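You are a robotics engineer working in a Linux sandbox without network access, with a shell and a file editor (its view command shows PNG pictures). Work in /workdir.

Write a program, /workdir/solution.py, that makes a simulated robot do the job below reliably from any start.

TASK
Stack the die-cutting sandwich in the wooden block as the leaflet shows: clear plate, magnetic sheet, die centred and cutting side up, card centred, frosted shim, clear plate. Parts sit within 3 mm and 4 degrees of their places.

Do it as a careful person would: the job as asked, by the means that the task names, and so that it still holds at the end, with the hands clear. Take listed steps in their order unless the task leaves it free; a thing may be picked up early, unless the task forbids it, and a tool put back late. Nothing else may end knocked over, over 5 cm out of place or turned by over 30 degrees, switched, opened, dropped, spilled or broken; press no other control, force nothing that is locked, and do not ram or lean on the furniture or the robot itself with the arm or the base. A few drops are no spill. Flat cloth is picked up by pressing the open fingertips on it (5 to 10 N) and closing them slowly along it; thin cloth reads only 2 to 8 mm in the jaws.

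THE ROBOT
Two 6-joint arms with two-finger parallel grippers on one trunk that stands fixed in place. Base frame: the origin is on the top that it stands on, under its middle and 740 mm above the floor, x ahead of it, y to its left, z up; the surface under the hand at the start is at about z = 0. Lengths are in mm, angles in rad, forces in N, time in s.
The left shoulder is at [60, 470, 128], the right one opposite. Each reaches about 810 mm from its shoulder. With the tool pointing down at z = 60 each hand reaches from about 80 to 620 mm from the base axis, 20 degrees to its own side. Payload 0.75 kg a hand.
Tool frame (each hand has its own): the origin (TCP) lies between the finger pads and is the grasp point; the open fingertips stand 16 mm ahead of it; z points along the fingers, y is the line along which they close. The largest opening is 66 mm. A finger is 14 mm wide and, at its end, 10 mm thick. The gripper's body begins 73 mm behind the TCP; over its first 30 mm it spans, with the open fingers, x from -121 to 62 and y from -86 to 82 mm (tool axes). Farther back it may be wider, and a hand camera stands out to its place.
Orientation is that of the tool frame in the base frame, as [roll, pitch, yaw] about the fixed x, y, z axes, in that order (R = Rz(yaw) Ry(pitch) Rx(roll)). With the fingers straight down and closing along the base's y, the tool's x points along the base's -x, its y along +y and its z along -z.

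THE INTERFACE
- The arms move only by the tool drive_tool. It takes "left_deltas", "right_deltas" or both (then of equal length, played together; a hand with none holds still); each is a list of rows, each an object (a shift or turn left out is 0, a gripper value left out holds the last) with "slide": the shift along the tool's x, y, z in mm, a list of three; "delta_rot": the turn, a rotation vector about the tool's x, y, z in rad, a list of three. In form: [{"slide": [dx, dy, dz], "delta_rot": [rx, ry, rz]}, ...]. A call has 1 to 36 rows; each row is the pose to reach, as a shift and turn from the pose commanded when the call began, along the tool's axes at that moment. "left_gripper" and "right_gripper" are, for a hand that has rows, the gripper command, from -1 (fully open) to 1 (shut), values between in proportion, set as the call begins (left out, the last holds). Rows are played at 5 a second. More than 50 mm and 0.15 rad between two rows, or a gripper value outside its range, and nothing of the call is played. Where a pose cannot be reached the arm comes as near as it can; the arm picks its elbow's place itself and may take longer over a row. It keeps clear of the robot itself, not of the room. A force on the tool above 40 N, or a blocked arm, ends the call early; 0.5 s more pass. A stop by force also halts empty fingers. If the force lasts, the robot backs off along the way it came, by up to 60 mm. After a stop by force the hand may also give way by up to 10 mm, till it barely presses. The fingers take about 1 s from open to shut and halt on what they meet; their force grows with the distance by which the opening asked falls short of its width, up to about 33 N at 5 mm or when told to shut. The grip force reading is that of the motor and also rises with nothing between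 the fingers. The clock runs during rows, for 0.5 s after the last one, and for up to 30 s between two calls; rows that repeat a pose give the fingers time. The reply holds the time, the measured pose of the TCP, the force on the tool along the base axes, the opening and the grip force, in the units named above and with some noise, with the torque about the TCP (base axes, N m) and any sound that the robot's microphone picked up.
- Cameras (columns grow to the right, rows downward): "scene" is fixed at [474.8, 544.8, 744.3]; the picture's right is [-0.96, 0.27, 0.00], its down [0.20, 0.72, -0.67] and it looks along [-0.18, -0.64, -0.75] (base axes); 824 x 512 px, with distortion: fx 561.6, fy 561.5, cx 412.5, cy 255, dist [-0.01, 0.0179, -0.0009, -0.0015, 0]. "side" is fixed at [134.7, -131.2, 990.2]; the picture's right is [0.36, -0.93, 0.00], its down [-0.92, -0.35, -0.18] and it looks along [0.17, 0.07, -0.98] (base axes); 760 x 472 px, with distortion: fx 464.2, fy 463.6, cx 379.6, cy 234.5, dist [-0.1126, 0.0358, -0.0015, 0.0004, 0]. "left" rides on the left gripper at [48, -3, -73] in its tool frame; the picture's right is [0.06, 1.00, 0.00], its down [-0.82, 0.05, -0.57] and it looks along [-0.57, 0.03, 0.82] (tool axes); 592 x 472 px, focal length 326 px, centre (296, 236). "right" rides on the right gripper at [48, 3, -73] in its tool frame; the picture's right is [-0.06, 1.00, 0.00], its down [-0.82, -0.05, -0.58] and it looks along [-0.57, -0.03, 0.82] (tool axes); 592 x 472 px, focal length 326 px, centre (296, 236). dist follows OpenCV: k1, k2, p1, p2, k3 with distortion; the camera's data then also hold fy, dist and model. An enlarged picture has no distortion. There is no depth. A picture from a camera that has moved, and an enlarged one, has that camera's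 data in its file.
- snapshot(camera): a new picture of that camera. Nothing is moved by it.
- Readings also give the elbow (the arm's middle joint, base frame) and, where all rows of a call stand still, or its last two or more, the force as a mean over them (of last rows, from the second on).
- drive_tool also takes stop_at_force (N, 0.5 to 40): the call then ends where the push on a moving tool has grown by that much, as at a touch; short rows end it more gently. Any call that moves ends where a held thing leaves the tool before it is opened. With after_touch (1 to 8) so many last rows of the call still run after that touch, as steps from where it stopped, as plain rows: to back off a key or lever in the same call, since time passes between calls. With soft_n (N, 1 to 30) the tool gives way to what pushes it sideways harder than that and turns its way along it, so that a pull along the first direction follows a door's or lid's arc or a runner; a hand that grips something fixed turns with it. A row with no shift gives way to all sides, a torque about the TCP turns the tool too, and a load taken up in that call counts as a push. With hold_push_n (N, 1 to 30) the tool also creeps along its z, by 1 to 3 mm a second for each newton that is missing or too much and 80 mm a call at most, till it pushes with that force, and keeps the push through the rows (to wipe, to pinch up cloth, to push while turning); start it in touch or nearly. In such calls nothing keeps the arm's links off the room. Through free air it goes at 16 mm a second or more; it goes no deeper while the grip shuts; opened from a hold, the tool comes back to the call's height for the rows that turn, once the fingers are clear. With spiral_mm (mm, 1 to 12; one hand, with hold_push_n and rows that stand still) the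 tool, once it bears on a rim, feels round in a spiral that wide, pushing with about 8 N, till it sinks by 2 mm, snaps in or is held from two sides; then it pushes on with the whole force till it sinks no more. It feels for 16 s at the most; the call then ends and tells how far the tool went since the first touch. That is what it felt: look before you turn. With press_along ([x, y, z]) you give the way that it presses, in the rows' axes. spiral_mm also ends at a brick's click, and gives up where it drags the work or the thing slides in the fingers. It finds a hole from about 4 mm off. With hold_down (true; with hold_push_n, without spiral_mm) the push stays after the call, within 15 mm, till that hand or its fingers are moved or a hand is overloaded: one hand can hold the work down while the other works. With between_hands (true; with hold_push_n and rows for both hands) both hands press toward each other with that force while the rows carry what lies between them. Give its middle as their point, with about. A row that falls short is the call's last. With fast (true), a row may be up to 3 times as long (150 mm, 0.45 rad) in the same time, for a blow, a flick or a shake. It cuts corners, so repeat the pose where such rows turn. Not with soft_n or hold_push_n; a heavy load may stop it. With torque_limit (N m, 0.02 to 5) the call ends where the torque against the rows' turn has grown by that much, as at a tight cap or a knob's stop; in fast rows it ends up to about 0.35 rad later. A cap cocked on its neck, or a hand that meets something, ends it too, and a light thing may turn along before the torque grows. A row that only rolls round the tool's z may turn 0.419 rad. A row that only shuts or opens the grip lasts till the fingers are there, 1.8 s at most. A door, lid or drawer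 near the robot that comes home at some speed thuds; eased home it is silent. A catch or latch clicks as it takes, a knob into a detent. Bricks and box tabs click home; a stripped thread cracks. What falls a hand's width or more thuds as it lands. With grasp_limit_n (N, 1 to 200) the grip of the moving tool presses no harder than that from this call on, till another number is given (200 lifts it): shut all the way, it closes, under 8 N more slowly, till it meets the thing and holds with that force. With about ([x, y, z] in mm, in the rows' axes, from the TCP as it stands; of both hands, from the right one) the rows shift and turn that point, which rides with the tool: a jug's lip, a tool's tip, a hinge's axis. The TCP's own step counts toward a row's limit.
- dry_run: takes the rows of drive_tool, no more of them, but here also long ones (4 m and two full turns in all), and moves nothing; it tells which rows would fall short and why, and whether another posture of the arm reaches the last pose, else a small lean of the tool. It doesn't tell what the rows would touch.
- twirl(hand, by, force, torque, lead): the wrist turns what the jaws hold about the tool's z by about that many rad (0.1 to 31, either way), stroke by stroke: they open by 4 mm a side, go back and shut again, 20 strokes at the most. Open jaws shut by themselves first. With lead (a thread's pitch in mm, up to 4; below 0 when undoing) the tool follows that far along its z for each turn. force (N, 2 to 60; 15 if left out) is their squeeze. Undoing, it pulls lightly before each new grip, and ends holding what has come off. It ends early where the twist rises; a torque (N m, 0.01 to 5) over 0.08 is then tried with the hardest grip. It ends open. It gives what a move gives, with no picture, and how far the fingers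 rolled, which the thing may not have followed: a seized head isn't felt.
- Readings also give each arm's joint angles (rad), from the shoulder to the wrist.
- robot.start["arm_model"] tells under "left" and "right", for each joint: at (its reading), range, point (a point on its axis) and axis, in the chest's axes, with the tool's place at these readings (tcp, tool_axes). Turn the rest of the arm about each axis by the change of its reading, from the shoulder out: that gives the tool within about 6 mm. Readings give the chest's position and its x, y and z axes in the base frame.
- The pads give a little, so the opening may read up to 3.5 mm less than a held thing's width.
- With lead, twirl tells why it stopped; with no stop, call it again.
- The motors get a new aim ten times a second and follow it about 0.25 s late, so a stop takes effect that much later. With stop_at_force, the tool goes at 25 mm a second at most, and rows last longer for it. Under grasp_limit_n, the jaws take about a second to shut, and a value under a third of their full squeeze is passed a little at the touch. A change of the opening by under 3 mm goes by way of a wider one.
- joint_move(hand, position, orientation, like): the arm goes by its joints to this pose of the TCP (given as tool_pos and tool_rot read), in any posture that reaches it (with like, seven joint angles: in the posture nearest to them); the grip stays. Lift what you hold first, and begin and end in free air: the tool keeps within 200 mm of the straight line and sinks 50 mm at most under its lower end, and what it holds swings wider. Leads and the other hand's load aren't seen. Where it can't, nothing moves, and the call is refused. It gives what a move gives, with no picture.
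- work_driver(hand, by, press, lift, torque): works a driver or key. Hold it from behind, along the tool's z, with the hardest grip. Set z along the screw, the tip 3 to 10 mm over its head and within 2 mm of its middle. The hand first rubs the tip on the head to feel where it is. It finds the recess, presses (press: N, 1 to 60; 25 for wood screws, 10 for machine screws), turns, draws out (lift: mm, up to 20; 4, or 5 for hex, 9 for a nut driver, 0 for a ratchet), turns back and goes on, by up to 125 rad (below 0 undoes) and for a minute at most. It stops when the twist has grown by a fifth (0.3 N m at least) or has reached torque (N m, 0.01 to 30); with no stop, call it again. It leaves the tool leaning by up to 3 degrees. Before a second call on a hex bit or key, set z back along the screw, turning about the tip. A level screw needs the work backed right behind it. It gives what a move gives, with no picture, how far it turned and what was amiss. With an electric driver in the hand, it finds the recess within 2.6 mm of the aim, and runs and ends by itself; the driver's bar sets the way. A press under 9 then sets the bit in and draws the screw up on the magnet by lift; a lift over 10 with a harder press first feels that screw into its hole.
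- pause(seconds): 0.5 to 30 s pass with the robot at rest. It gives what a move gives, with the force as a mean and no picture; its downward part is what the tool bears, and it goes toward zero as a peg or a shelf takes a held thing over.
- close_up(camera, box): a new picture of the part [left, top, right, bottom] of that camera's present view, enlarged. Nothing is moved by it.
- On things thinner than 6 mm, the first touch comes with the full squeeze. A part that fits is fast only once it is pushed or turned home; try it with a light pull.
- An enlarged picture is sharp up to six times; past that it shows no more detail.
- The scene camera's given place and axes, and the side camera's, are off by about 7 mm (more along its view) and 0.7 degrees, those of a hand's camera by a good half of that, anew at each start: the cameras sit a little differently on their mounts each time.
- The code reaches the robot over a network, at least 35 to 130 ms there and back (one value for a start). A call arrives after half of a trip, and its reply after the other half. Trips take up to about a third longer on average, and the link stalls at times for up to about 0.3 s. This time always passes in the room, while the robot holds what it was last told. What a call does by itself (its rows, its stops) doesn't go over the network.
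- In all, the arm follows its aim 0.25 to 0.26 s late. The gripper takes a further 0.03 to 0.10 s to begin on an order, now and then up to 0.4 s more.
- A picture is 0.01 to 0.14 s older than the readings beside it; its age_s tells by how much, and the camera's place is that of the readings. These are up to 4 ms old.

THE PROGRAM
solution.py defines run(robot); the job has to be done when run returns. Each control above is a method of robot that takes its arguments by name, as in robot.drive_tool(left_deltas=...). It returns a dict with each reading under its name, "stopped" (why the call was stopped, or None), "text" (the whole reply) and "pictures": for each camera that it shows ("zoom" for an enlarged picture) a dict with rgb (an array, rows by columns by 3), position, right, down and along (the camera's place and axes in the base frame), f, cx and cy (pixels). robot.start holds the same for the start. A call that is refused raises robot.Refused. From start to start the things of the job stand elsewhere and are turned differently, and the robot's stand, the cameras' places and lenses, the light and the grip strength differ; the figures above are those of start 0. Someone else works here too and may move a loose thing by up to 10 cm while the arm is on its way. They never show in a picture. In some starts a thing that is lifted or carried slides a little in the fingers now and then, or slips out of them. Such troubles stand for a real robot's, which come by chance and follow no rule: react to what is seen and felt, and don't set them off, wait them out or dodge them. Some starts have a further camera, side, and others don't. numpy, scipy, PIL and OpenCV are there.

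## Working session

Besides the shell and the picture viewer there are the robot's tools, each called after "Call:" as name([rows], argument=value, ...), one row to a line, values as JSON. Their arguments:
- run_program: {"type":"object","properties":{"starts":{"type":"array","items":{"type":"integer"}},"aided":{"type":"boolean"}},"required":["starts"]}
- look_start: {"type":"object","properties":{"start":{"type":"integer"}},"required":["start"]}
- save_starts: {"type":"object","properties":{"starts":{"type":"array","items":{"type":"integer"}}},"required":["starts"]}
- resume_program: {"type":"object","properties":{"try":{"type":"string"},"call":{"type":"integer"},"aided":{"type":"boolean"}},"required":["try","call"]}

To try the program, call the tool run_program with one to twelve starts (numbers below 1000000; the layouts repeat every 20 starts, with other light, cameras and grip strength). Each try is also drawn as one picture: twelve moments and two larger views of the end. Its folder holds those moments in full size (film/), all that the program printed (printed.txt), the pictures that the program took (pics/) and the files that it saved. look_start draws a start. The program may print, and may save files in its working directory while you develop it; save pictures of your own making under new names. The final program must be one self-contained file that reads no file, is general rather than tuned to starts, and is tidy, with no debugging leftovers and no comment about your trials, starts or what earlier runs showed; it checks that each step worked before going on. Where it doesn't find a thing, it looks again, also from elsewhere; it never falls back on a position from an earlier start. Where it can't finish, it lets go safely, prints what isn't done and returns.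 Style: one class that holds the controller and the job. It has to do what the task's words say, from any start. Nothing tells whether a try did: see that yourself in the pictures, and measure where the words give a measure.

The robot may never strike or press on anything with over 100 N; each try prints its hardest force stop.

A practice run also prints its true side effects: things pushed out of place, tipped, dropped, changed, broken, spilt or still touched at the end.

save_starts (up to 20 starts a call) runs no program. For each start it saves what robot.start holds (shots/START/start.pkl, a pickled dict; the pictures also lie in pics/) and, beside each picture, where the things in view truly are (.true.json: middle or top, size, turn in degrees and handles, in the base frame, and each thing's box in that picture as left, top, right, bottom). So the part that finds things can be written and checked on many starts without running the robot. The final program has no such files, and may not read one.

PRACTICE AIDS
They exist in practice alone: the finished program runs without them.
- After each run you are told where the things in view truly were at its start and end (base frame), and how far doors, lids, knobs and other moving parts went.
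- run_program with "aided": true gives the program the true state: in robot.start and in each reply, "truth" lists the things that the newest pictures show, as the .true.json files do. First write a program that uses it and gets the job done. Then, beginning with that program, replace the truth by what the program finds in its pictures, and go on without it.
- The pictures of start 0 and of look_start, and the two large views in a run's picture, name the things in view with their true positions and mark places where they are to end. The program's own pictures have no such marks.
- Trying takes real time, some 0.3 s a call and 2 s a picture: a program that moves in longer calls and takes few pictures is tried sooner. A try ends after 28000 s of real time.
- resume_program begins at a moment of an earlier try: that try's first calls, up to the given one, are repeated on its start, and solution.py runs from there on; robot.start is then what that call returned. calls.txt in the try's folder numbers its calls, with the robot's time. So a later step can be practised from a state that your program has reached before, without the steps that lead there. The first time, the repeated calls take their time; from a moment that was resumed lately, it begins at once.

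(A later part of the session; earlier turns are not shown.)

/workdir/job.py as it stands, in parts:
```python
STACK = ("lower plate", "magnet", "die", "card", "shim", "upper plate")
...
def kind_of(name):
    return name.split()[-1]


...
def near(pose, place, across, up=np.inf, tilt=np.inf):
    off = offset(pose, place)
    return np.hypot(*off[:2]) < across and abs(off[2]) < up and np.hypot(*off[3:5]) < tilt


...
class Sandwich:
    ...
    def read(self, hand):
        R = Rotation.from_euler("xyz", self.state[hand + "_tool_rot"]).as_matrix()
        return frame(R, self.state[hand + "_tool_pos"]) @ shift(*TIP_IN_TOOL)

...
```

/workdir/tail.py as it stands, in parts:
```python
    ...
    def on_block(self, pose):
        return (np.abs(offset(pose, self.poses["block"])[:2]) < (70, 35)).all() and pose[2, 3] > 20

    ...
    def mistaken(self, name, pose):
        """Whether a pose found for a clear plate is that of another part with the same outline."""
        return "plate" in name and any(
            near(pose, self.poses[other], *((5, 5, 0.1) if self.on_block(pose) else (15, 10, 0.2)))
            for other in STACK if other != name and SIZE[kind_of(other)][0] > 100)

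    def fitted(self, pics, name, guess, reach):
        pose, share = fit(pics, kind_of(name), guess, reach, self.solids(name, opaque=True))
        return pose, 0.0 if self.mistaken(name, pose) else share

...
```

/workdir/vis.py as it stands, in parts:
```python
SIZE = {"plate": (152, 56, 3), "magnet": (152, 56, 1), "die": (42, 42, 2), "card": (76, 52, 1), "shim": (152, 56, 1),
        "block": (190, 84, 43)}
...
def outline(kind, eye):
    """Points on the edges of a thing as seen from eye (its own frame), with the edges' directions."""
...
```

```bash
cd /workdir && cat tail.py
```

```text
    def survey(self):
        """Find everything roughly in the scene camera's picture."""
        self.scene = self.overview()
        for kind in SIZE:
            found = [pose for _, pose in search(self.scene, kind, np.zeros(2), 330, 0 if kind == "block" else RISER)]
            if kind == "plate":
                self.poses["lower plate"], self.poses["upper plate"] = sorted(found[:2], key=lambda pose: pose[1, 3])
            else:
                self.poses[kind] = found[0] @ level(0, 0, 0, np.pi / 2 * (kind == "die"))
        self.homes = {name: self.poses[name] for name in STACK}

    # Where things are

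    def solids(self, but, opaque=False):
        """What things can lie on and the hand can meet, or what hides things."""
        solids = [box for name, pose in self.poses.items() if name not in (but, self.held) and not (opaque and "plate" in name)
                  for box in boxes(kind_of(name), pose, -0.3 * opaque)]
        if opaque:
            return solids + self.load(self.tip(self.hand)) * (but != self.held)
        return solids + [(shift(z=-MAT_HALF[2]), MAT_HALF)] + [box for name, home in self.homes.items() for box in risers(name, home)]

    def load(self, tip):
        return boxes(self.held, tip @ self.hold, 1.0) if self.held in SIZE else []

    def seat(self, name):
        return self.poses["block"] @ shift(z=SEAT[name])

    def on_block(self, pose):
        return (np.abs(offset(pose, self.poses["block"])[:2]) < (70, 35)).all() and pose[2, 3] > 20

    def seated(self, name):
        """Whether the part lies in its place. One that has been set right before is judged more mildly."""
        off = offset(self.poses[name], self.seat(name))
        limit = min(1.4 + 0.4 * self.placings[name], 2.7) if name == "die" else 2.7
        return np.hypot(*off[:2]) < limit and abs(off[2]) < 2.5 and np.hypot(*off[3:5]) < 0.05 and abs(off[5]) < 0.058

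    def block_is_at(self, pose):
        """Note the block's pose; what lies on it goes along."""
        old = self.poses["block"]
        pose = pose if pose[:3, 0] @ old[:3, 0] > 0 else pose @ HALF_TURN
        for name in [name for name in STACK if self.on_block(self.poses[name])] + ["block"]:
            self.poses[name] = pose @ inverse(old) @ self.poses[name]

    def viewpoint(self, name, pose, earlier):
        """A place for the hand, away from those of earlier pictures, from which its camera has the most of a thing in sight."""
        hand, kind = self.hand, kind_of(name)
        points, screens = carry(pose, outline(kind, (0, 0, 1000))[0]), boxes("block", self.poses["block"], -1) * (name != "block")
        if name != "block" and near(pose, self.seat(name), 15):
            pose, kind, screens = self.poses["block"], "block", []
        radial, lengthwise = np.arctan2(*self.outward(hand, pose)[1::-1]), yaw_of(self.facing(hand, pose))
        height = 100 if kind == "block" else 75 if near(pose, self.homes[name], 15) else 105
        options = []
        for yaw, aside in itertools.product((lengthwise, radial, radial - 0.8, radial + 0.8), (0, -45, 45, -85, 85)):
            tip = self.in_reach(hand, level(*pose[:2, 3], 0, yaw) @ frame(DOWN, (35 - SIZE[kind][0] / 2, aside, height)))
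            view = {**self.first[hand], "pose": tip @ self.mount[hand], "mount": self.mount[hand],
                    "gap": self.gap(hand) if self.held else FULL_GAP}
            seen = in_sight(view, points, screens + self.load(tip)).mean()
            again = sum(ramp(np.linalg.norm(twist(view["pose"], pic["pose"])[:2]), 90, 30) for pic in earlier)
            options.append((abs(aside) / 600 + 0.1 * abs(wrap(yaw - (radial if kind == "die" else lengthwise))) + again - seen, tip))
        return min(options, key=lambda option: option[0])[1]

    def view(self, name, place, earlier=()):
        """Pictures of a place from close by. Those of the block are also used to check where it is."""
        if not self.held:
            self.use(min(HANDS, key=lambda hand: max(self.stretch(hand, place @ frame(DOWN)), 620) + (hand != self.hand)))
        self.travel(self.hand, self.viewpoint(name, place, earlier), **({} if self.held else self.jaws(self.hand, FULL_GAP)))
        closing = name == STACK[-1] and self.on_block(place)
        pics = self.look(self.hand, carry(self.facing(self.hand, self.seat(name)), (75, 0, 2)) if closing else None)
        if name != "block" and near(place, self.poses["block"], 110):
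            pose, share = self.fitted(pics[:1], "block", self.poses["block"], (4, 4, 0, 0, 0, 0.03))
            if share < 0.55 and self.on_block(place):
                pose, share = self.recognise(pics[:1], "block", self.poses["block"])
            if share > 0.55:
                self.block_is_at(pose)
        return pics

    def mistaken(self, name, pose):
        """Whether a pose found for a clear plate is that of another part with the same outline."""
        return "plate" in name and any(
            near(pose, self.poses[other], *((5, 5, 0.1) if self.on_block(pose) else (15, 10, 0.2)))
            for other in STACK if other != name and SIZE[kind_of(other)][0] > 100)

    def fitted(self, pics, name, guess, reach):
        pose, share = fit(pics, kind_of(name), guess, reach, self.solids(name, opaque=True))
        return pose, 0.0 if self.mistaken(name, pose) else share

    def lying_near(self, pics, name, guess):
        """The pose of a thing that rests on what is under it near the guess, and how well its edges are met."""
        kind, solids = kind_of(name), self.solids(name)
        pose, share = self.fitted(pics, name, resting(kind, guess, solids), (12, 12, 0, 0, 0, 0.12))
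        rest = resting(kind, pose, solids)
        if not near(rest, pose, np.inf, 0.5, 0.01):
            pose, share = self.fitted(pics, name, rest, (8, 8, 0, 0, 0, 0.05))
        if kind == "block" and share < 0.8:
            free, met = self.fitted(pics, name, pose, (3, 3, 3, 0.03, 0.03, 0.02))
            if met > share + 0.15:
                return free, met - 0.1
        return pose, share

    def recognise(self, pics, name, place, radius=120):
        """The best pose for a thing in these pictures within radius of a place, however it lies, and how well it is met."""
        kind, solids = kind_of(name), self.solids(name)
        if kind == "block":
            guesses = search(pics[-1], kind, place[:3, 3], radius + 30, 0, self.load(self.tip(self.hand)))
            return max((self.lying_near(pics, name, guess) for _, guess in guesses), key=lambda option: option[1])
        options = [(place, 0.0)]
        for _, guess in hunt(pics, kind, place[:3, 3], radius, solids, self.solids(name, opaque=True), lambda pose: not self.mistaken(name, pose)):
            free, met = self.fitted(pics, name, guess, (3, 3, 3, 0.1, 0.1 if kind == "die" else 0.04, 0.04))
            options.append((free, met - 0.1))
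            rests = (level(*free[:2, 3], 0, yaw_of(free)), resting(kind, free, solids))
            options += [self.fitted(pics, name, rest, (3, 3, 0, 0, 0, 0.03)) for rest in rests if near(rest, free, 1, 4, 0.3 if kind == "die" else 0.1)]
        self.note("options", *[(np.r_[p[:3, 3], np.degrees(np.arccos(p[2, 2]))].round().astype(int).tolist(), round(float(s), 2)) for p, s in options[1:]])
        return max(options, key=lambda option: option[1])

    def places(self, name):
        """Where else to look for a thing, the likeliest place first."""
        last = self.poses[name]
        origin = self.taken_from.get(name, last)
        yield nudged(last, np.r_[twist(last, origin)[:2] / 2, 0, 0, 0, 0])
        yield origin
        for _, pose in search(self.overview(), kind_of(name), np.zeros(2), 360, 0)[:3]:
            if (np.abs(pose[:2, 3]) < MAT_HALF[:2] + 60).all():
                yield pose
        yield self.poses["block"]
        for y, x in itertools.product((-200, -70, 70, 200), (-70, 70)):
            yield level(x, y, 0, np.pi / 2)

    def seek(self, name, pic):
        """The pose of a thing that isn't lying as expected: the first that holds good from two sides, or else the best."""
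        best, taken = (None, 0.35), [pic]
        for place in itertools.chain([self.poses[name]], self.places(name)):
            pics = self.view(name, place, taken)[:1] if pic is None else [pic]
            (pose, share), pic = self.recognise(pics, name, place), None
            for _ in range(2):
                self.note("seek", name, len(pics), pose[:3, 3], np.degrees(offset(pose, level(0, 0, 0, 0))[3:]), share)
                if share > 0.25 and (len(pics) == 1 or share < 0.7):
                    pics = self.view(name, pose, pics)[:1] + pics
                    pose, share = self.recognise(pics[:2], name, pose, 40)
            taken += pics
            best = max(best, (pose, share), key=lambda option: option[1])
            if share > 0.55:
                break
        if best[0] is None:
            raise LookupError(f"the {name} isn't to be found")
        return best[0]

    def locate(self, name):
        """Find a thing with the hand's camera and note its pose."""
        seating = name != "block" and near(self.poses[name], self.seat(name), 15)
        pics = self.view(name, self.seat(name) if seating else self.poses[name])
        place = self.seat(name) if seating else self.poses[name]
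        if seating and name == STACK[-1]:
            pose, share = place, float(rim_shows(pics[-1], place))
        else:
            pose, share = self.lying_near(pics[:1], name, place)
        self.note("recognise", name, pose[:3, 3], np.degrees(offset(pose, level(0, 0, 0, 0))[3:]), share)
        as_expected = name == "block" or near(pose, place if seating else self.homes[name], 15, 1.5, 0.04)
        if share < (0.6 if name in ("block", "die") else 0.7) or not as_expected:
            pose = self.seek(name, pics[0])
        if name == "block":
            return self.block_is_at(pose)
        if name == "die":
            turned = yaw_of(pose) - yaw_of(self.poses[name])
            pose = pose @ level(0, 0, 0, wrap(turned, np.pi / 3) - turned)
        self.poses[name] = pose
        self.doubted.discard(name)
        if name not in self.taken_from and near(pose, self.homes[name], 15, 1):
            self.homes[name] = pose
        if name in STACK[-2:] and self.seated(name):
            card, share = fit(pics[:1], "card", self.poses["card"], (12, 6, 0, 0, 0, 0.12), veiled=True)
            self.note("veiled card", offset(card, self.seat("card"))[[0, 1, 5]] * (1, 1, 57.3), share)
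            if share > 0.6:
                self.poses["card"] = card
        if self.on_block(pose):
            self.note("OFFSET", name, offset(pose, self.seat(name)) * (1, 1, 1, 57.3, 57.3, 57.3), self.seated(name))

    # Taking and setting down

    def clearance(self, name, tip, opening, margin=4.0, width=None):
        """How far the hand could sink from this pose, keeping a margin to what stands higher than the fingertips."""
        points, solids = carry(tip, hand_points(SIZE[kind_of(name)][1] if width is None else width, opening)), self.solids(name)
        under, beside = heights(solids, points, 1.5), heights(solids, points, margin)
        return (points[:, 2] - np.where(beside > tip[2, 3] + 5, beside, under)).min()

    def hover(self, name, tip, gap):
        """Come to rest over a pose of the tip, higher than whatever stands near it."""
        hand, height = self.hand, max(12, 7 - self.clearance(name, tip, 12, margin=14, width=max(gap - 12, 0)))
        self.travel(hand, self.in_reach(hand, shift(z=max(height + 14, 58 - tip[2, 3])) @ tip), **self.jaws(hand, gap))
        self.look(hand)
        self.align(hand, shift(z=height) @ tip, within=1.5)

    def plan(self, name, target):
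        """The cost, hand, grip, spare opening and depth with which the part is best taken to be set down at the target."""
        kind, options = kind_of(name), []
        spins = np.radians(np.arange(15, 180, 30) if kind == "die" else (0,))
        alongs = np.arange(-0.8, 0.81, 0.1) * SIZE[kind][0] / 2 if kind != "die" else (0,)
        for hand, along, lean, spin in itertools.product(HANDS, alongs, np.radians(np.arange(-20, 41, 5)), spins):
            grip = grip_on(along, lean, spin)
            pose = self.facing(hand, self.poses[name], grip)
            roll = np.arctan2((pose @ grip)[2, 1], -(pose @ grip)[2, 2])
            grip = grip @ frame(turn([roll, 0, 0])) @ shift(z=SIZE[kind][1] / 2 * abs(np.sin(roll)))
            tips = [pose @ grip, self.facing(hand, target, grip) @ grip]
            stretches = np.array([self.stretch(hand, shift(z=20) @ tip) for tip in tips])
            cost = (np.maximum(stretches - (545, 520), 0) ** 2).sum() / 400 + 3 * np.maximum(stretches - 585, 0).sum()
            cost += sum(17 * np.arccos(min(1, -tip[2, 2])) ** 2 + 0.26 * (1 + self.outward(hand, tip) @ tip[:3, 0]) ** 2 for tip in tips)
            cost += (along / 15) ** 2 + 0.7 * (hand != self.hand) + 4 * (kind == "die" and abs(np.cos(spin)) > 0.3)
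            options += [(cost + 8 * (opening < 12), hand, grip, opening, tips) for opening in (12, 7) if abs(roll) < 0.38]
        best = (np.inf, None, None, None, 0.0)
        for cost, hand, grip, opening, (taking, setting) in sorted(options, key=lambda option: option[0]):
            if cost >= best[0]:
                break
            room = self.clearance(name, taking, opening, opening / 3)
            if room > -0.6 and self.clearance(name, shift(z=2.5 + grip[2, 3].clip(None, 0) * -2) @ setting, 7) > 0:
                depth = np.clip(room - 1, 0, GRIP_DEPTH[name])
                askew = min((grip[0, 3] / 10) ** 2 + (grip[0, 2] / 0.04) ** 2 + (grip[1, 2] / 0.04) ** 2, 20) * (room < 1.3)
                best = min(best, (cost + askew + 1.5 * max(5 - depth, 0), hand, grip, opening, depth), key=lambda option: option[0])
        if best[1]:
            self.note("plan", name, best[0], best[1], best[2][:3, 3], np.degrees(np.arcsin(best[2][:2, 2])), np.degrees(yaw_of(best[2])), best[3], best[4])
        return best

    def pick(self, name, grip, opening):
        """Take the part by its long edges, as deep as there is room for, and note its pose in the tip frame."""
        hand, kind = self.hand, kind_of(name)
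        pose = self.facing(hand, self.poses[name], grip)
        self.hover(name, pose @ grip, SIZE[kind][1] + opening)
        pose, share = fit(self.look(hand), kind, pose, (4, 4, 0, 0, 0, 0.02), self.solids(name, opaque=True))
        self.note("hover", name, pose[:3, 3], share)
        if share < 0.25:
            raise RuntimeError(f"the {name} is no longer where it was")
        room = max(self.clearance(name, pose @ grip, opening, 1.5), 0)
        overhang = self.on_block(pose) and kind != "die"  # a press there would tip the stack
        sink = min(room - 1, GRIP_DEPTH[name]) if room > 1.3 else room + (not overhang)
        self.unsure, self.taken_from[name], self.poses[name] = name, pose, pose
        self.glide(hand, shift(z=-sink) @ pose @ grip)
        self.settle(hand)
        self.set_jaws(hand, 0, rows=8, grasp_limit_n=SQUEEZE)
        self.held, self.hold = name, inverse(self.tip(hand)) @ pose
        self.hold[1, 3] = 0
        self.note("shut", name, self.gap(hand), twist(grip, inverse(self.hold))[:3], room)
        if not self.holding():
            raise RuntimeError(f"the fingers missed the {name}")

    def way_out(self, name):
        """The shortest slide that leaves the part lying flat on the mat with room for the fingers, or else the longest."""
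        kind, pose, solids = kind_of(name), self.poses[name], self.solids(name)
        length, width, _ = SIZE[kind]
        beside = np.array([np.mgrid[-14:15:4, -1:1:21j, 0:1].reshape(3, -1).T * (1, width / 2 + 24, 1) + (along * length, 0, 0)
                           for along in ((0,) if kind == "die" else (-0.2, 0, 0.2))])
        options = []
        for angle in yaw_of(self.poses["block"]) + np.radians(np.arange(0, 360, 15)):
            step, last = np.array([np.cos(angle), np.sin(angle), 0]), max(resting(kind, pose, solids)[2, 3], pose[2, 3])
            for slide in range(12, 120, 6):
                there = resting(kind, shift(*step * slide) @ pose, solids)
                if there[2, 3] > last + 0.5 or (np.abs(there[:2, 3]) > MAT_HALF[:2] - 30).any():
                    break
                last = there[2, 3]
                free = last < 0.1 and not heights(solids, carry(there, beside)).any(1).all()
                room = min(np.hypot(*np.maximum(np.abs(carry(inverse(self.poses["block"]), point)[:2]) - (95, 42), 0)) for point in carry(there, beside[:, 0]))
                far = min(self.stretch(hand, there @ frame(DOWN)) for hand in HANDS)
                options.append(((slide if free else 300 + slide / 2 + 5 * last - 4 * min(room, 30)) + 3 * max(0, far - 530), step * slide))
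        if not options:
            raise RuntimeError(f"the {name} is caught where it lies")
        return min(options, key=lambda option: option[0])[1]

    def pressing_pose(self, name, way):
        """The hand and the pose of its shut fingertips on the part, low on one that leans, from which it is free to slide."""
        pose, (length, width, height) = self.poses[name], SIZE[kind_of(name)]
        spots = carry(pose, np.mgrid[-0.4:0.4:5j, -0.38:0.38:5j, 1:2].reshape(3, -1).T * (length, width, height))
        options = []
        for hand, spot, lean, spin in itertools.product(HANDS, spots, np.radians((0, 10, 20, 30)), (-0.8, 0, 0.8)):
            tip = level(*spot, np.arctan2(*self.outward(hand, pose)[1::-1])) @ grip_on(0, lean, spin)
            far = max(self.stretch(hand, shift(*part * way) @ tip) for part in (0, 1))
            aside = np.linalg.norm(np.cross(spot - pose[:3, 3], unit(way))) + 0.3 * np.linalg.norm(spot - pose[:3, 3])
            options.append((max(0, far - 550) + 30 * lean + 3 * (hand != self.hand) + abs(spin) + 2 * spot[2] + 0.3 * aside, hand, tip))
        for _, hand, tip in sorted(options, key=lambda option: option[0]):
            sliding = (shift(*part * (way + (0, 0, height - tip[2, 3]))) @ tip for part in (0, 0.5, 1))
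            if all(self.clearance(name, there, 0, 6, width=0) > -1 for there in sliding):
                return hand, tip
        raise RuntimeError(f"the {name} is out of the fingers' reach")

    def drag(self, name):
        """Slide a part that can't be gripped into the open, with the shut fingertips pressed on it."""
        way = self.way_out(name)
        hand, tip = self.pressing_pose(name, way)
        self.note("DRAG", name, hand, way, tip[:3, 3])
        self.use(hand)
        self.hover(name, tip, 0)
        self.unsure = name
        self.doubt_stack(self.poses[name])
        self.glide(hand, shift(z=0.5) @ tip)
        self.drive(hand, [self.aim[hand]] * 5, hold_push_n=4)
        step = self.base[:3, :3].T @ (1.15 * way + 7 * unit(way))
        shares = np.linspace(0, 1, min(int(np.linalg.norm(step) / 2.5), 35) + 1)
        self.drive(hand, [shift(*step * share) @ self.aim[hand] for share in shares], hold_push_n=4)
        self.poses[name] = resting(kind_of(name), shift(*way) @ self.poses[name], self.solids(name))
        self.drive(hand, [shift(z=up) @ self.aim[hand] for up in (10, 20, 35, 50, 60)])
        J, (middle, band) = self.jacobian(hand), self.friction(hand)
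        risen = nudged(self.read(hand), J @ (middle + band * np.sign(np.linalg.solve(J, np.r_[0, 0, 1, 0, 0, 0]))))
        self.aim[hand] = self.aim[hand] @ shift(z=(inverse(self.aim[hand]) @ risen)[2, 3])  # pushing has moved the command

    def holding(self):
        width = SIZE[kind_of(self.held)][1] * abs(self.hold[1, 1] if self.held != "die" else 1)
        return abs(self.gap(self.hand) + 0.8 - width) < 3 and self.state[self.hand + "_gripper_force"] > 1.5

    def see_held(self, pics):
        """Find how the part sits in the fingers now."""
        kind, tip = kind_of(self.held), self.tip(self.hand)
        if not self.holding():
            raise RuntimeError(f"the {self.held} slipped out")
        believed = tip @ self.hold
        if kind == "die":
            pose, share = fit(pics[:1], kind, believed, (3, 1, 0, 0, 0, 0.03))
        else:
            pose, share = fit(pics, kind, believed, (2, 0.5, 0.7, 0, 0.02, 0.01))
        if share < 0.7 and kind != "die":
            slid = fit(pics[:1], kind, believed, (10, 1, 8, 0.05, 0.15, 0.03))[0]
            slid, met = fit(pics, kind, slid, (1.5, 0.5, 0.7, 0, 0.02, 0.01))
            self.note("slid?", twist(np.eye(4), inverse(believed) @ slid) * (1, 1, 1, 57.3, 57.3, 57.3), met, share)
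            if met > share + 0.1:
                pose, share = slid, met
        self.note("held", twist(np.eye(4), inverse(believed) @ pose) * (1, 1, 1, 57.3, 57.3, 57.3), share, self.gap(self.hand))
        if share > 0.45:
            self.hold = inverse(tip) @ pose

    def over(self, target, height=None):
        """The pose of the tip that holds its part over the target: at the given height, or else where it is let go."""
        tip = target @ inverse(self.hold)
        if height is not None:
            return shift(z=height - target[2, 3]) @ tip
        return shift(z=RELEASE_GAP + max(0, -self.clearance(self.held, tip, 7))) @ tip

    def carry_over(self, target):
        """Lift the part over the block's height and take it to above the target."""
        hand = self.hand
        points = carry(self.tip(hand) @ self.hold, outline(kind_of(self.held), (0, 0, -1000))[0])
        if points[:, 2].min() < CARRY_HEIGHT - 6:
            self.rise(hand, CARRY_HEIGHT - points[:, 2].min())
        self.travel(hand, self.in_reach(hand, self.over(target, CARRY_HEIGHT)), stride=25)
        self.see_held(self.look(hand))

    def sight_in(self, reach):
        """See where the block is and how the part sits in the fingers. False if the block isn't where it was."""
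        block = self.poses["block"]
        pics = self.look(self.hand, carry(block, (75, 0, 40)) if SIZE[kind_of(self.held)][0] > 100 else None)
        self.see_held(pics)
        pose, share = fit(pics, "block", block, (reach, reach, 0, 0, 0, reach / 150), self.solids("block", opaque=True))
        self.note("block", twist(block, pose), share)
        if share > 0.55:
            self.block_is_at(pose)
        return share > 0.45

    def let_go(self, pose):
        self.rise(self.hand, 20, **self.jaws(self.hand, SIZE[kind_of(self.held)][1] + 7))
        self.poses[self.held], self.held = pose, None

    def lay_aside(self):
        """Put the held part back on its risers."""
        hand, name = self.hand, self.held
        target = self.facing(hand, resting(kind_of(name), self.homes[name], self.solids(name)), inverse(self.hold))
        self.carry_over(target)
        self.align(hand, shift(z=14) @ self.over(target), within=2)
        self.glide(hand, self.over(target))
        self.settle(hand)
        self.let_go(target)

    def place(self):
        """Lower the held part into its seat, and go round again where it doesn't arrive there well."""
        hand, name, located = self.hand, self.held, False
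        for attempt in range(5):
            self.poses["block"] = self.facing(hand, self.poses["block"], inverse(self.hold))
            if self.stretch(hand, self.over(self.seat(name), 53)) > 592:
                return self.lay_aside()
            self.carry_over(self.seat(name))
            self.align(hand, self.over(self.seat(name), 53))
            if not self.sight_in(3) and not located:
                self.rise(hand, 20)
                self.locate("block")
                located = True
                continue
            self.glide(hand, self.over(self.seat(name)), stop=5.0)
            self.sight_in(1.5)
            self.glide(hand, self.over(self.seat(name)))
            self.settle(hand)
            off = twist(self.tip(hand), self.over(self.seat(name)))
            self.note("gate", name, off[:3], np.degrees(off[3:]))
            if np.hypot(*off[:2]) < 1.3 + 0.3 * attempt and off[2] > -2 - 0.5 * attempt:
                self.placings[name] += 1
                return self.let_go(self.seat(name))
        self.lay_aside()

    def doubt_stack(self, place):
        """What is stacked so far has to be checked again if this place of a mishap is close to it."""
        if near(place, self.poses["block"], 170):
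            self.doubted |= {name for name in STACK if self.on_block(self.poses[name])}

    def recover(self):
        """Get the hand clear after a step has failed, and note what it may have lost or moved."""
        hand = self.hand
        self.doubt_stack(self.tip(hand))
        if self.held and not self.holding():
            self.poses[self.held] = resting(kind_of(self.held), self.tip(hand) @ self.hold, self.solids(self.held))
            if self.gap(hand) > 5 and self.state[hand + "_gripper_force"] > 1.5:
                self.set_jaws(hand, self.gap(hand) + 7, rows=2)
            self.held = None
        self.just_seen = None
        if self.tip(hand)[2, 3] < 80:
            self.drive(hand, [shift(z=up) @ self.rest_aim(hand) for up in (8, 20, 35, 45)])

    # The job

    def next_part(self):
        """The part to be moved next and whether it goes to its seat, or is in the way there. None when all is done."""
        for i, name in enumerate(STACK):
            if not self.seated(name):
                in_the_way = [later for later in STACK[i + 1:] if self.on_block(self.poses[later])]
                return (in_the_way[-1], False) if in_the_way else (name, True)
        return None, False

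    def route(self, name, to_seat):
        """The hand, grip and opening for a part, and whether it goes straight to its seat or first to its risers,
        where it can be gripped well."""
        pose = self.poses[name]
        if to_seat:
            cost, hand, grip, opening, depth = self.plan(name, self.seat(name))
            firm = cost < 30 and depth > 4 and near(pose, level(*pose[:3, 3], 0), 1, tilt=0.06) and not self.on_block(pose)
            if hand and (firm or near(pose, self.homes[name], 8, 1, 0.03) or near(pose, self.seat(name), 15, 3, 0.1)):
                return hand, grip, opening, True
        return *self.plan(name, self.homes[name])[1:4], False

    def step(self):
        """Do the next thing that is needed. False when nothing is."""
        name, to_seat = self.next_part()
        if self.held:
            self.lay_aside()
        elif self.unsure:
            self.locate(self.unsure)
            self.just_seen, self.unsure = self.unsure, None
        elif name is None:
            return False
        else:
            hand, grip, opening, to_seat = self.route(name, to_seat)
            beneath = STACK[STACK.index(name) - 1]
            seen, self.just_seen = self.just_seen, None
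            if to_seat and beneath in self.doubted and not self.on_block(self.poses[name]):
                self.unsure = beneath
            elif name != seen:
                self.use(hand or self.hand)
                self.unsure = name
            elif hand is None:
                self.drag(name)
            else:
                self.use(hand)
                self.pick(name, grip, opening)
                self.place() if to_seat else self.lay_aside()
        return True

    def run(self):
        for hand in HANDS:
            self.calibrate(hand)
        self.survey()
        self.use(self.plan(STACK[0], self.seat(STACK[0]))[1] or HANDS[1])
        self.unsure = "block"
        self.finish()

    def finish(self):
        for _ in range(150):
            try:
                if not self.step():
                    break
            except LookupError as trouble:
                print("TROUBLE", trouble)
                break
            except (RuntimeError, self.robot.Refused) as trouble:
                print("TROUBLE", trouble)
                self.troubles = getattr(self, "troubles", 0) + 1
                if self.troubles > 14:
                    break
                self.recover()
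        self.park(self.hand)
        print("not done:", [name for name in STACK if not self.seated(name)])


def run(robot):
    Sandwich(robot).run()
```

```bash
cd /workdir && cat harness.py; echo ------; cat drop.py; echo ------; cat build.sh exp.sh resume.sh sm.sh tr.sh; echo -----; cat dev.py; echo ----; cat t24.py; echo ----; cat t8.py; ls runs | tail -20; du -sh runs
```

```text
import pickle, traceback
np.set_printoptions(precision=2, suppress=True, linewidth=220)
LOG, STATES, TRUTH, RESUME, DROPS = [], {}, [], None, {}


class Spy:
    def __init__(self, robot):
        self.robot, self.start, self.Refused, self.seen, self.n = robot, robot.start, robot.Refused, {}, 0

    def __getattr__(self, name):
        def call(**k):
            r = getattr(self.robot, name)(**k)
            self.n += 1
            if r.get('stopped') or 'sound' in r['text'].lower() or 'thud' in r['text'].lower():
                print('   !!', self.n, name, r.get('stopped'), [l for l in r['text'].split('\n') if 'sound' in l.lower() or 'thud' in l.lower()])
            things = r.get('truth') or []
            TRUTH.append((self.n, name, r.get('time_s'), things, r.get('left_finger_gap'), r.get('right_finger_gap')))
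            for t in things:
                if 'board' in t['name']:
                    self.board = t
            self.things = things or getattr(self, 'things', [])
            blk = [t for t in things if 'block' in t['name']]
            if blk:
                self.block = blk[0]
            if things and hasattr(self, 'block'):
                a = np.radians(self.block['yaw'])
                for t in things:
                    d = np.array(t['centre']) - self.block['centre']
                    u, v = d[0] * np.cos(a) + d[1] * np.sin(a), -d[0] * np.sin(a) + d[1] * np.cos(a)
                    key = t['name'].split()[-1] + ('2' if 'plate' in t['name'] and t['foot_top_z'][0] > 39 else '')
                    now = (*t['centre'], t['yaw'], t['tilt'])
                    if (key == 'block' or abs(u) < 30 and abs(v) < 30 and t['foot_top_z'][0] < 47) and self.seen.get(key) != now:
                        self.seen[key] = now
                        print('      >>', self.n, name, key, now if key == 'block' else '(%.1f %.1f) z %s yaw %.0f tilt %s' % (u, v, t['foot_top_z'], wrap(t['yaw'] - self.block['yaw'], 180), t['tilt']))
            return r
        return call


class Traced(Sandwich):
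    def note(self, *a):
        a = [round(float(x), 2) if isinstance(x, (float, np.floating)) else x for x in a]
        print('%.0f' % self.state['time_s'], *a)

    def keep(self):
        import copy
        STATES[self.robot.n] = copy.deepcopy({k: v for k, v in self.__dict__.items() if k not in ('robot', 'state', 'scene', 'first')})
        STATES[self.robot.n]['state'] = {k: v for k, v in self.state.items() if k not in ('pictures', 'text', 'truth')}

    def drive(self, *a, **k):
        try:
            return super().drive(*a, **k)
        finally:
            self.keep()

    def travel(self, hand, goal, stride=40.0, **k):
        if self.held and stride == 25 and DROPS.get(self.held):
            share = DROPS[self.held].pop(0)
            here = self.tip(hand)
            length = np.linalg.norm(twist(here, goal)[:2])
            share = 1 - share * min(1, (80 if self.held in ('die', 'card') else 160) / length)
            super().travel(hand, nudged(here, twist(here, goal) * share), stride)
            self.set_jaws(hand, SIZE[kind_of(self.held)][1] + 8, rows=2)
            print('TROUBLE injected drop', self.held, share)
            raise RuntimeError('dropped')
        return super().travel(hand, goal, stride, **k)

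    def true(self, name):
        b = getattr(self.robot, 'board', None)
        if not b:
            return []
        W = inverse(level(*b['centre'][:2], 9, wrap(np.radians(b['yaw']), np.pi / 2)))
        key = {'magnet': 'sheet', 'card': 'panel'}.get(name, kind_of(name))
        found = [(carry(W, t['centre']), t) for t in self.robot.things if t['name'].endswith(key)]
        return [(c.round().astype(int).tolist(), round(wrap(t['yaw'] + np.degrees(yaw_of(W)), 180)), t['tilt']) for c, t in sorted(found, key=lambda f: np.linalg.norm(f[0] - self.poses[name][:3, 3]))]

    def locate(self, name):
        n = len(LOG)
        try:
            super().locate(name)
        finally:
            if len(LOG) > n + 1:
                p = self.poses[name]
                self.note('FOUND', name, '#%d-%d' % (n, len(LOG) - 1), carry(p, (0, 0, SIZE[kind_of(name)][2] / 2)).round().astype(int).tolist(), round(wrap(np.degrees(yaw_of(p)), 180)), round(np.degrees(np.arccos(min(1, p[2, 2])))), 'TRUE', *self.true(name)[:1])

    def look(self, hand, *a, **k):
        pics = super().look(hand, *a, **k)
        LOG.append(dict(pics=[{k: v for k, v in p.items() if k not in ('tones', 'soft')} for p in pics], homes=dict(self.homes), held=self.held, hold=self.hold, things=getattr(self.robot, 'things', None), board=getattr(self.robot, 'board', None), hand=hand, tip=self.tip(hand), poses=dict(self.poses), base=self.base,
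                        who=' '.join(f.name for f in traceback.extract_stack()[-3:-1]), t=self.state['time_s']))
        self.note('look #%d' % (len(LOG) - 1), 'c%d' % self.robot.n, LOG[-1]['who'], pics[0]['sure'], self.error[hand][:3], np.degrees(self.error[hand][3:]), 'tip', self.tip(hand)[:3, 3], 'gap', self.gap(hand))
        return pics


def run(robot):
    import io, sys, contextlib
    out = io.StringIO()
    with contextlib.redirect_stdout(out):
        try:
            if RESUME:
                x = Traced.__new__(Traced); x.__dict__.update(pickle.loads(RESUME)); x.robot = Spy(robot)
                if 'left_tool_pos' in robot.start: x.state = robot.start
                x.first = {c: robot.snapshot(camera=c)['pictures'][c] for c in ('left', 'right', 'scene')}
                experiment(x)
            elif 'experiment' in globals():
                x = Traced(Spy(robot))
                for hand in HANDS:
                    x.calibrate(hand)
                x.survey()
                experiment(x)
            else:
                Traced(Spy(robot)).run()
        except Exception:
            traceback.print_exc(file=out)
    open('trace.txt', 'w').write(out.getvalue())
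    for i in range(0, len(LOG), 20):
        pickle.dump(LOG[i:i + 20], open('log%03d.pkl' % (i // 20), 'wb'))
    pickle.dump(STATES, open('states.pkl', 'wb'))
    pickle.dump((robot.start.get('truth'), TRUTH), open('truth.pkl', 'wb'))
    print('\n'.join(l for l in out.getvalue().split('\n') if l and not l[0].isdigit() and '>>' not in l)[-150:])
------


_plain = run
def run(robot):
    import random
    r = random.Random(int(robot.start['left_tool_pos'][0] * 10))
    for name in STACK:
        DROPS[name] = [round(r.uniform(0.0, 1.0), 2)]
    _plain(robot)
------
#!/bin/bash
cd /workdir; cat head.py arms.py tail.py > job.py; cat geo.py vis.py job.py ${1-harness.py} > solution.py; python -c "import ast;ast.parse(open('solution.py').read())"; wc -l solution.py
#!/bin/bash
cd /workdir; cat head.py arms.py tail.py > job.py; cat geo.py vis.py job.py harness.py $1 > solution.py; python -c "import ast;ast.parse(open('solution.py').read())"
#!/bin/bash
# usage: resume.sh run call expfile
cd /workdir; cat head.py arms.py tail.py > job.py; cat geo.py vis.py job.py harness.py $3 > solution.py
python - <<P >> solution.py
import pickle
S=pickle.load(open('runs/$1/states.pkl','rb')); print('\nRESUME =',pickle.dumps(S[$2]))
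P
#!/bin/bash
for r in "$@"; do echo "== $r $(tail -1 runs/$r/calls.txt | cut -d' ' -f1-3)"; grep -h "TROUBLE\|OFFSET.*False\|FOUND\|DRAG\|not done\|Error" runs/$r/trace.txt | grep -v "TROUBLE dropped" | sed 's/  */ /g; s/\[ /[/g; s/; the commanded pose is now the measured one//; s/TROUBLE the \(left\|right\) arm was stopped: stopped in row/STOP/; s/TROUBLE injected drop/drop/' | cut -c1-110 | uniq | head -${N-40}; done
#!/bin/bash
# usage: tr.sh run [from [to]]
cat runs/$1/trace.txt | grep -v "glide\|survey\|^  File\|^    [a-z~^]" | sed 's/ run / /; s/True //; s/  */ /g; s/\[ /[/g; s/; the commanded pose is now the measured one//' | cut -c1-150 | awk -v a=${2-0} -v b=${3-9999} '{ if ($1+0>0) t=$1+0; if (t>=a && t<=b) print }'
-----
import pickle,sys,time
exec(open('/workdir/geo.py').read()+open('/workdir/vis.py').read())
np.set_printoptions(precision=2,suppress=True,linewidth=220)
from mont import mont
def draw(pic,kind,T,solids=(),scale=2,img=None,col=(0,0,255)):
    if img is None: img=cv2.resize(pic['rgb'][:,:,::-1],None,fx=scale,fy=scale,interpolation=cv2.INTER_CUBIC)
    view=inverse(pic['pose'])@T; P,_=outline(kind,inverse(view)[:3,3])
    k=in_sight(pic,carry(T,P),list(solids)+(boxes(kind,T,-0.3) if kind=='block' else []))
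    for u,v in pixels(pic,carry(view,P[k])): cv2.circle(img,(int(u*scale*16-8),int(v*scale*16-8)),18,col,-1,cv2.LINE_AA,4)
    return img
def rel(A,B):
    D=inverse(A)@B; return np.r_[D[:3,3],np.degrees(Rotation.from_matrix(D[:3,:3]).as_rotvec())]

def logs(run):
    import glob
    return sum((pickle.load(open(f,'rb')) for f in sorted(glob.glob(f'/workdir/runs/{run}/log*.pkl'))),[])
----
from dev import *
import cProfile,pstats
exec(open('head.py').read()+open('arms.py').read()+open('tail.py').read())
run,name=sys.argv[1:3]; idx=[int(a) for a in sys.argv[3:]]
L=pickle.load(open(f'runs/{run}/log.pkl','rb')); S=pickle.load(open(f'runs/{run}/states.pkl','rb'))
x=Sandwich.__new__(Sandwich); x.__dict__.update(S[max(S)]); x.poses=L[idx[0]]['poses']; x.held=None; x.note=print
pics=[L[i]['pics'][0] for i in idx]; t=time.time()
cProfile.run("p,s=x.recognise(pics,name,L[idx[0]]['tip'])",'tmp/prof'); print(time.time()-t)
pstats.Stats('tmp/prof').sort_stats('cumtime').print_stats(12)
x.poses[name]=p; t=time.time(); print(x.route(name,True),time.time()-t); w=x.way_out(name); print(w,time.time()-t); print(x.pressing_pose(name,w),time.time()-t)
----
from dev import *
L=logs(sys.argv[1]); ims=[]
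for j in sys.argv[2:]:
    z=j.endswith('z'); j=int(j.rstrip('z')); im=L[j]['pics'][-1 if z else 0]['rgb'][:,:,::-1].copy(); cv2.putText(im,'#%d'%j,(5,20),0,.7,(0,0,255),2); ims.append(im)
mont(ims,'tmp/j1.png',min(len(ims),3 if len(ims)!=4 else 2),None)
023_start7
024_start7
025_start7
026_start7
027_start10
027_start2
027_start3
028_start0
028_start1
028_start13
028_start7
029_start2
029_start3
030_start10
030_start2
031_start10
031_start2
032_start10
032_start2
032_start3
798M	runs
```

```bash
cd /workdir && for r in 028_start0 028_start1 028_start7 028_start13; do echo == $r; grep -h "TROUBLE\|slid?" runs/$r/trace.txt | cut -c1-160 | head -12; done; cat t23.py
```

```text
== 028_start0
48 slid? [ 0.68 -0.07 -4.91 -0.22 -0.7  -0.03] 0.84 0.06
53 slid? [-0.03 -0.01 -0.06  0.23  0.01  0.06] 0.23 0.25
95 slid? [ 0.38 -0.07 -6.44  0.29 -2.21  0.41] 1.0 0.0
233 slid? [-0.    0.04  0.03  0.17  0.06  0.04] 0.67 0.67
== 028_start1
46 slid? [ 3.46  0.31 -2.59 -1.66  1.74  0.58] 0.78 0.0
51 slid? [ 9.32  0.23  0.1  -1.33 -0.04  0.02] 0.15 0.53
60 slid? [-2.86 -0.26  0.13  1.8  -0.37  0.04] 0.91 0.68
85 slid? [ 1.4   0.13 -0.09 -0.94  0.19 -0.  ] 0.67 0.67
352 slid? [ 0.25  0.04 -3.21  0.1  -0.79  0.33] 1.0 0.24
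== 028_start7
TROUBLE the right arm was stopped: stopped in row 14 (right hand): the held thing left the tool; the commanded pose is now the measured one
TROUBLE the lower plate is no longer where it was
TROUBLE the lower plate isn't to be found
TROUBLE the lower plate isn't to be found
TROUBLE the lower plate isn't to be found
TROUBLE the lower plate isn't to be found
TROUBLE the lower plate isn't to be found
TROUBLE the lower plate isn't to be found
TROUBLE the lower plate isn't to be found
TROUBLE the lower plate isn't to be found
TROUBLE the lower plate isn't to be found
TROUBLE the lower plate isn't to be found
== 028_start13
TROUBLE the left arm was stopped: stopped in row 9 (left hand): the held thing left the tool; the commanded pose is now the measured one
TROUBLE the left arm was stopped: stopped in row 4 (left hand): the held thing left the tool; the commanded pose is now the measured one
105 slid? [ 1.07 -0.05 -0.48  0.    0.55 -0.11] 0.57 0.62
303 slid? [-0.12 -0.07 -6.87 -0.25 -1.97  0.06] 1.0 0.0
TROUBLE the left arm was stopped: stopped in row 5 (left hand): the held thing left the tool; the commanded pose is now the measured one
TROUBLE the left arm was stopped: stopped in row 1 (left hand): the force on the tool passed its limit at 40 N (the readings are from after the stop); the comma
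from dev import *
run=sys.argv[1]; _,T=pickle.load(open(f'runs/{run}/truth.pkl','rb')); last={}
lo,hi=(int(a) for a in sys.argv[2:4]) if len(sys.argv)>2 else (0,99999)
for n,call,t,things,*_ in T:
    for th in things:
        k=th['name'].split()[-1]
        if k in('leaflet',): continue
        if k=='plate': k+=str(int(np.argmin([np.linalg.norm(np.subtract(th['centre'],last.get('plate%d'%i,((999,0,0),))[0])) if 'plate%d'%i in last else 60 for i in (0,1)])))
        now=(th['centre'],th['yaw'],th['tilt'])
        if k in last and lo<=n<=hi and (np.linalg.norm(np.subtract(now[0],last[k][0]))>2.5 or abs(now[2]-last[k][2])>3) and th['centre'][2]<56: print(n,int(t or 0),k,*now)
        if k not in last or np.linalg.norm(np.subtract(now[0],last[k][0]))>2.5 or abs(now[2]-last[k][2])>3: last[k]=now
```

```bash
cd /workdir && python - <<'P'
s=open('tail.py').read()
old=s[s.index('    def mistaken(self'):s.index('    def fitted(self')]
new='''    def mistaken(self, name, pose):
        """Whether a pose found for a part is that of another with the same outline. In the stack, colour tells all but the plates."""
        stacked, size = self.on_block(pose), SIZE[kind_of(name)][:2]
        twins = [other for other in STACK if other != name and SIZE[kind_of(other)][:2] == size and ("plate" in name or not stacked)]
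        return any(near(pose, self.poses[other], *((5, 5, 0.1) if stacked else (15, 10, 0.2))) for other in twins)

'''
s=s.replace(old,new).replace("best, taken = (None, 0.35), [pic]","best, taken = (None, 0.42), [pic]")
open('tail.py','w').write(s)
P
./exp.sh /dev/null
```

```text
(no output)
```

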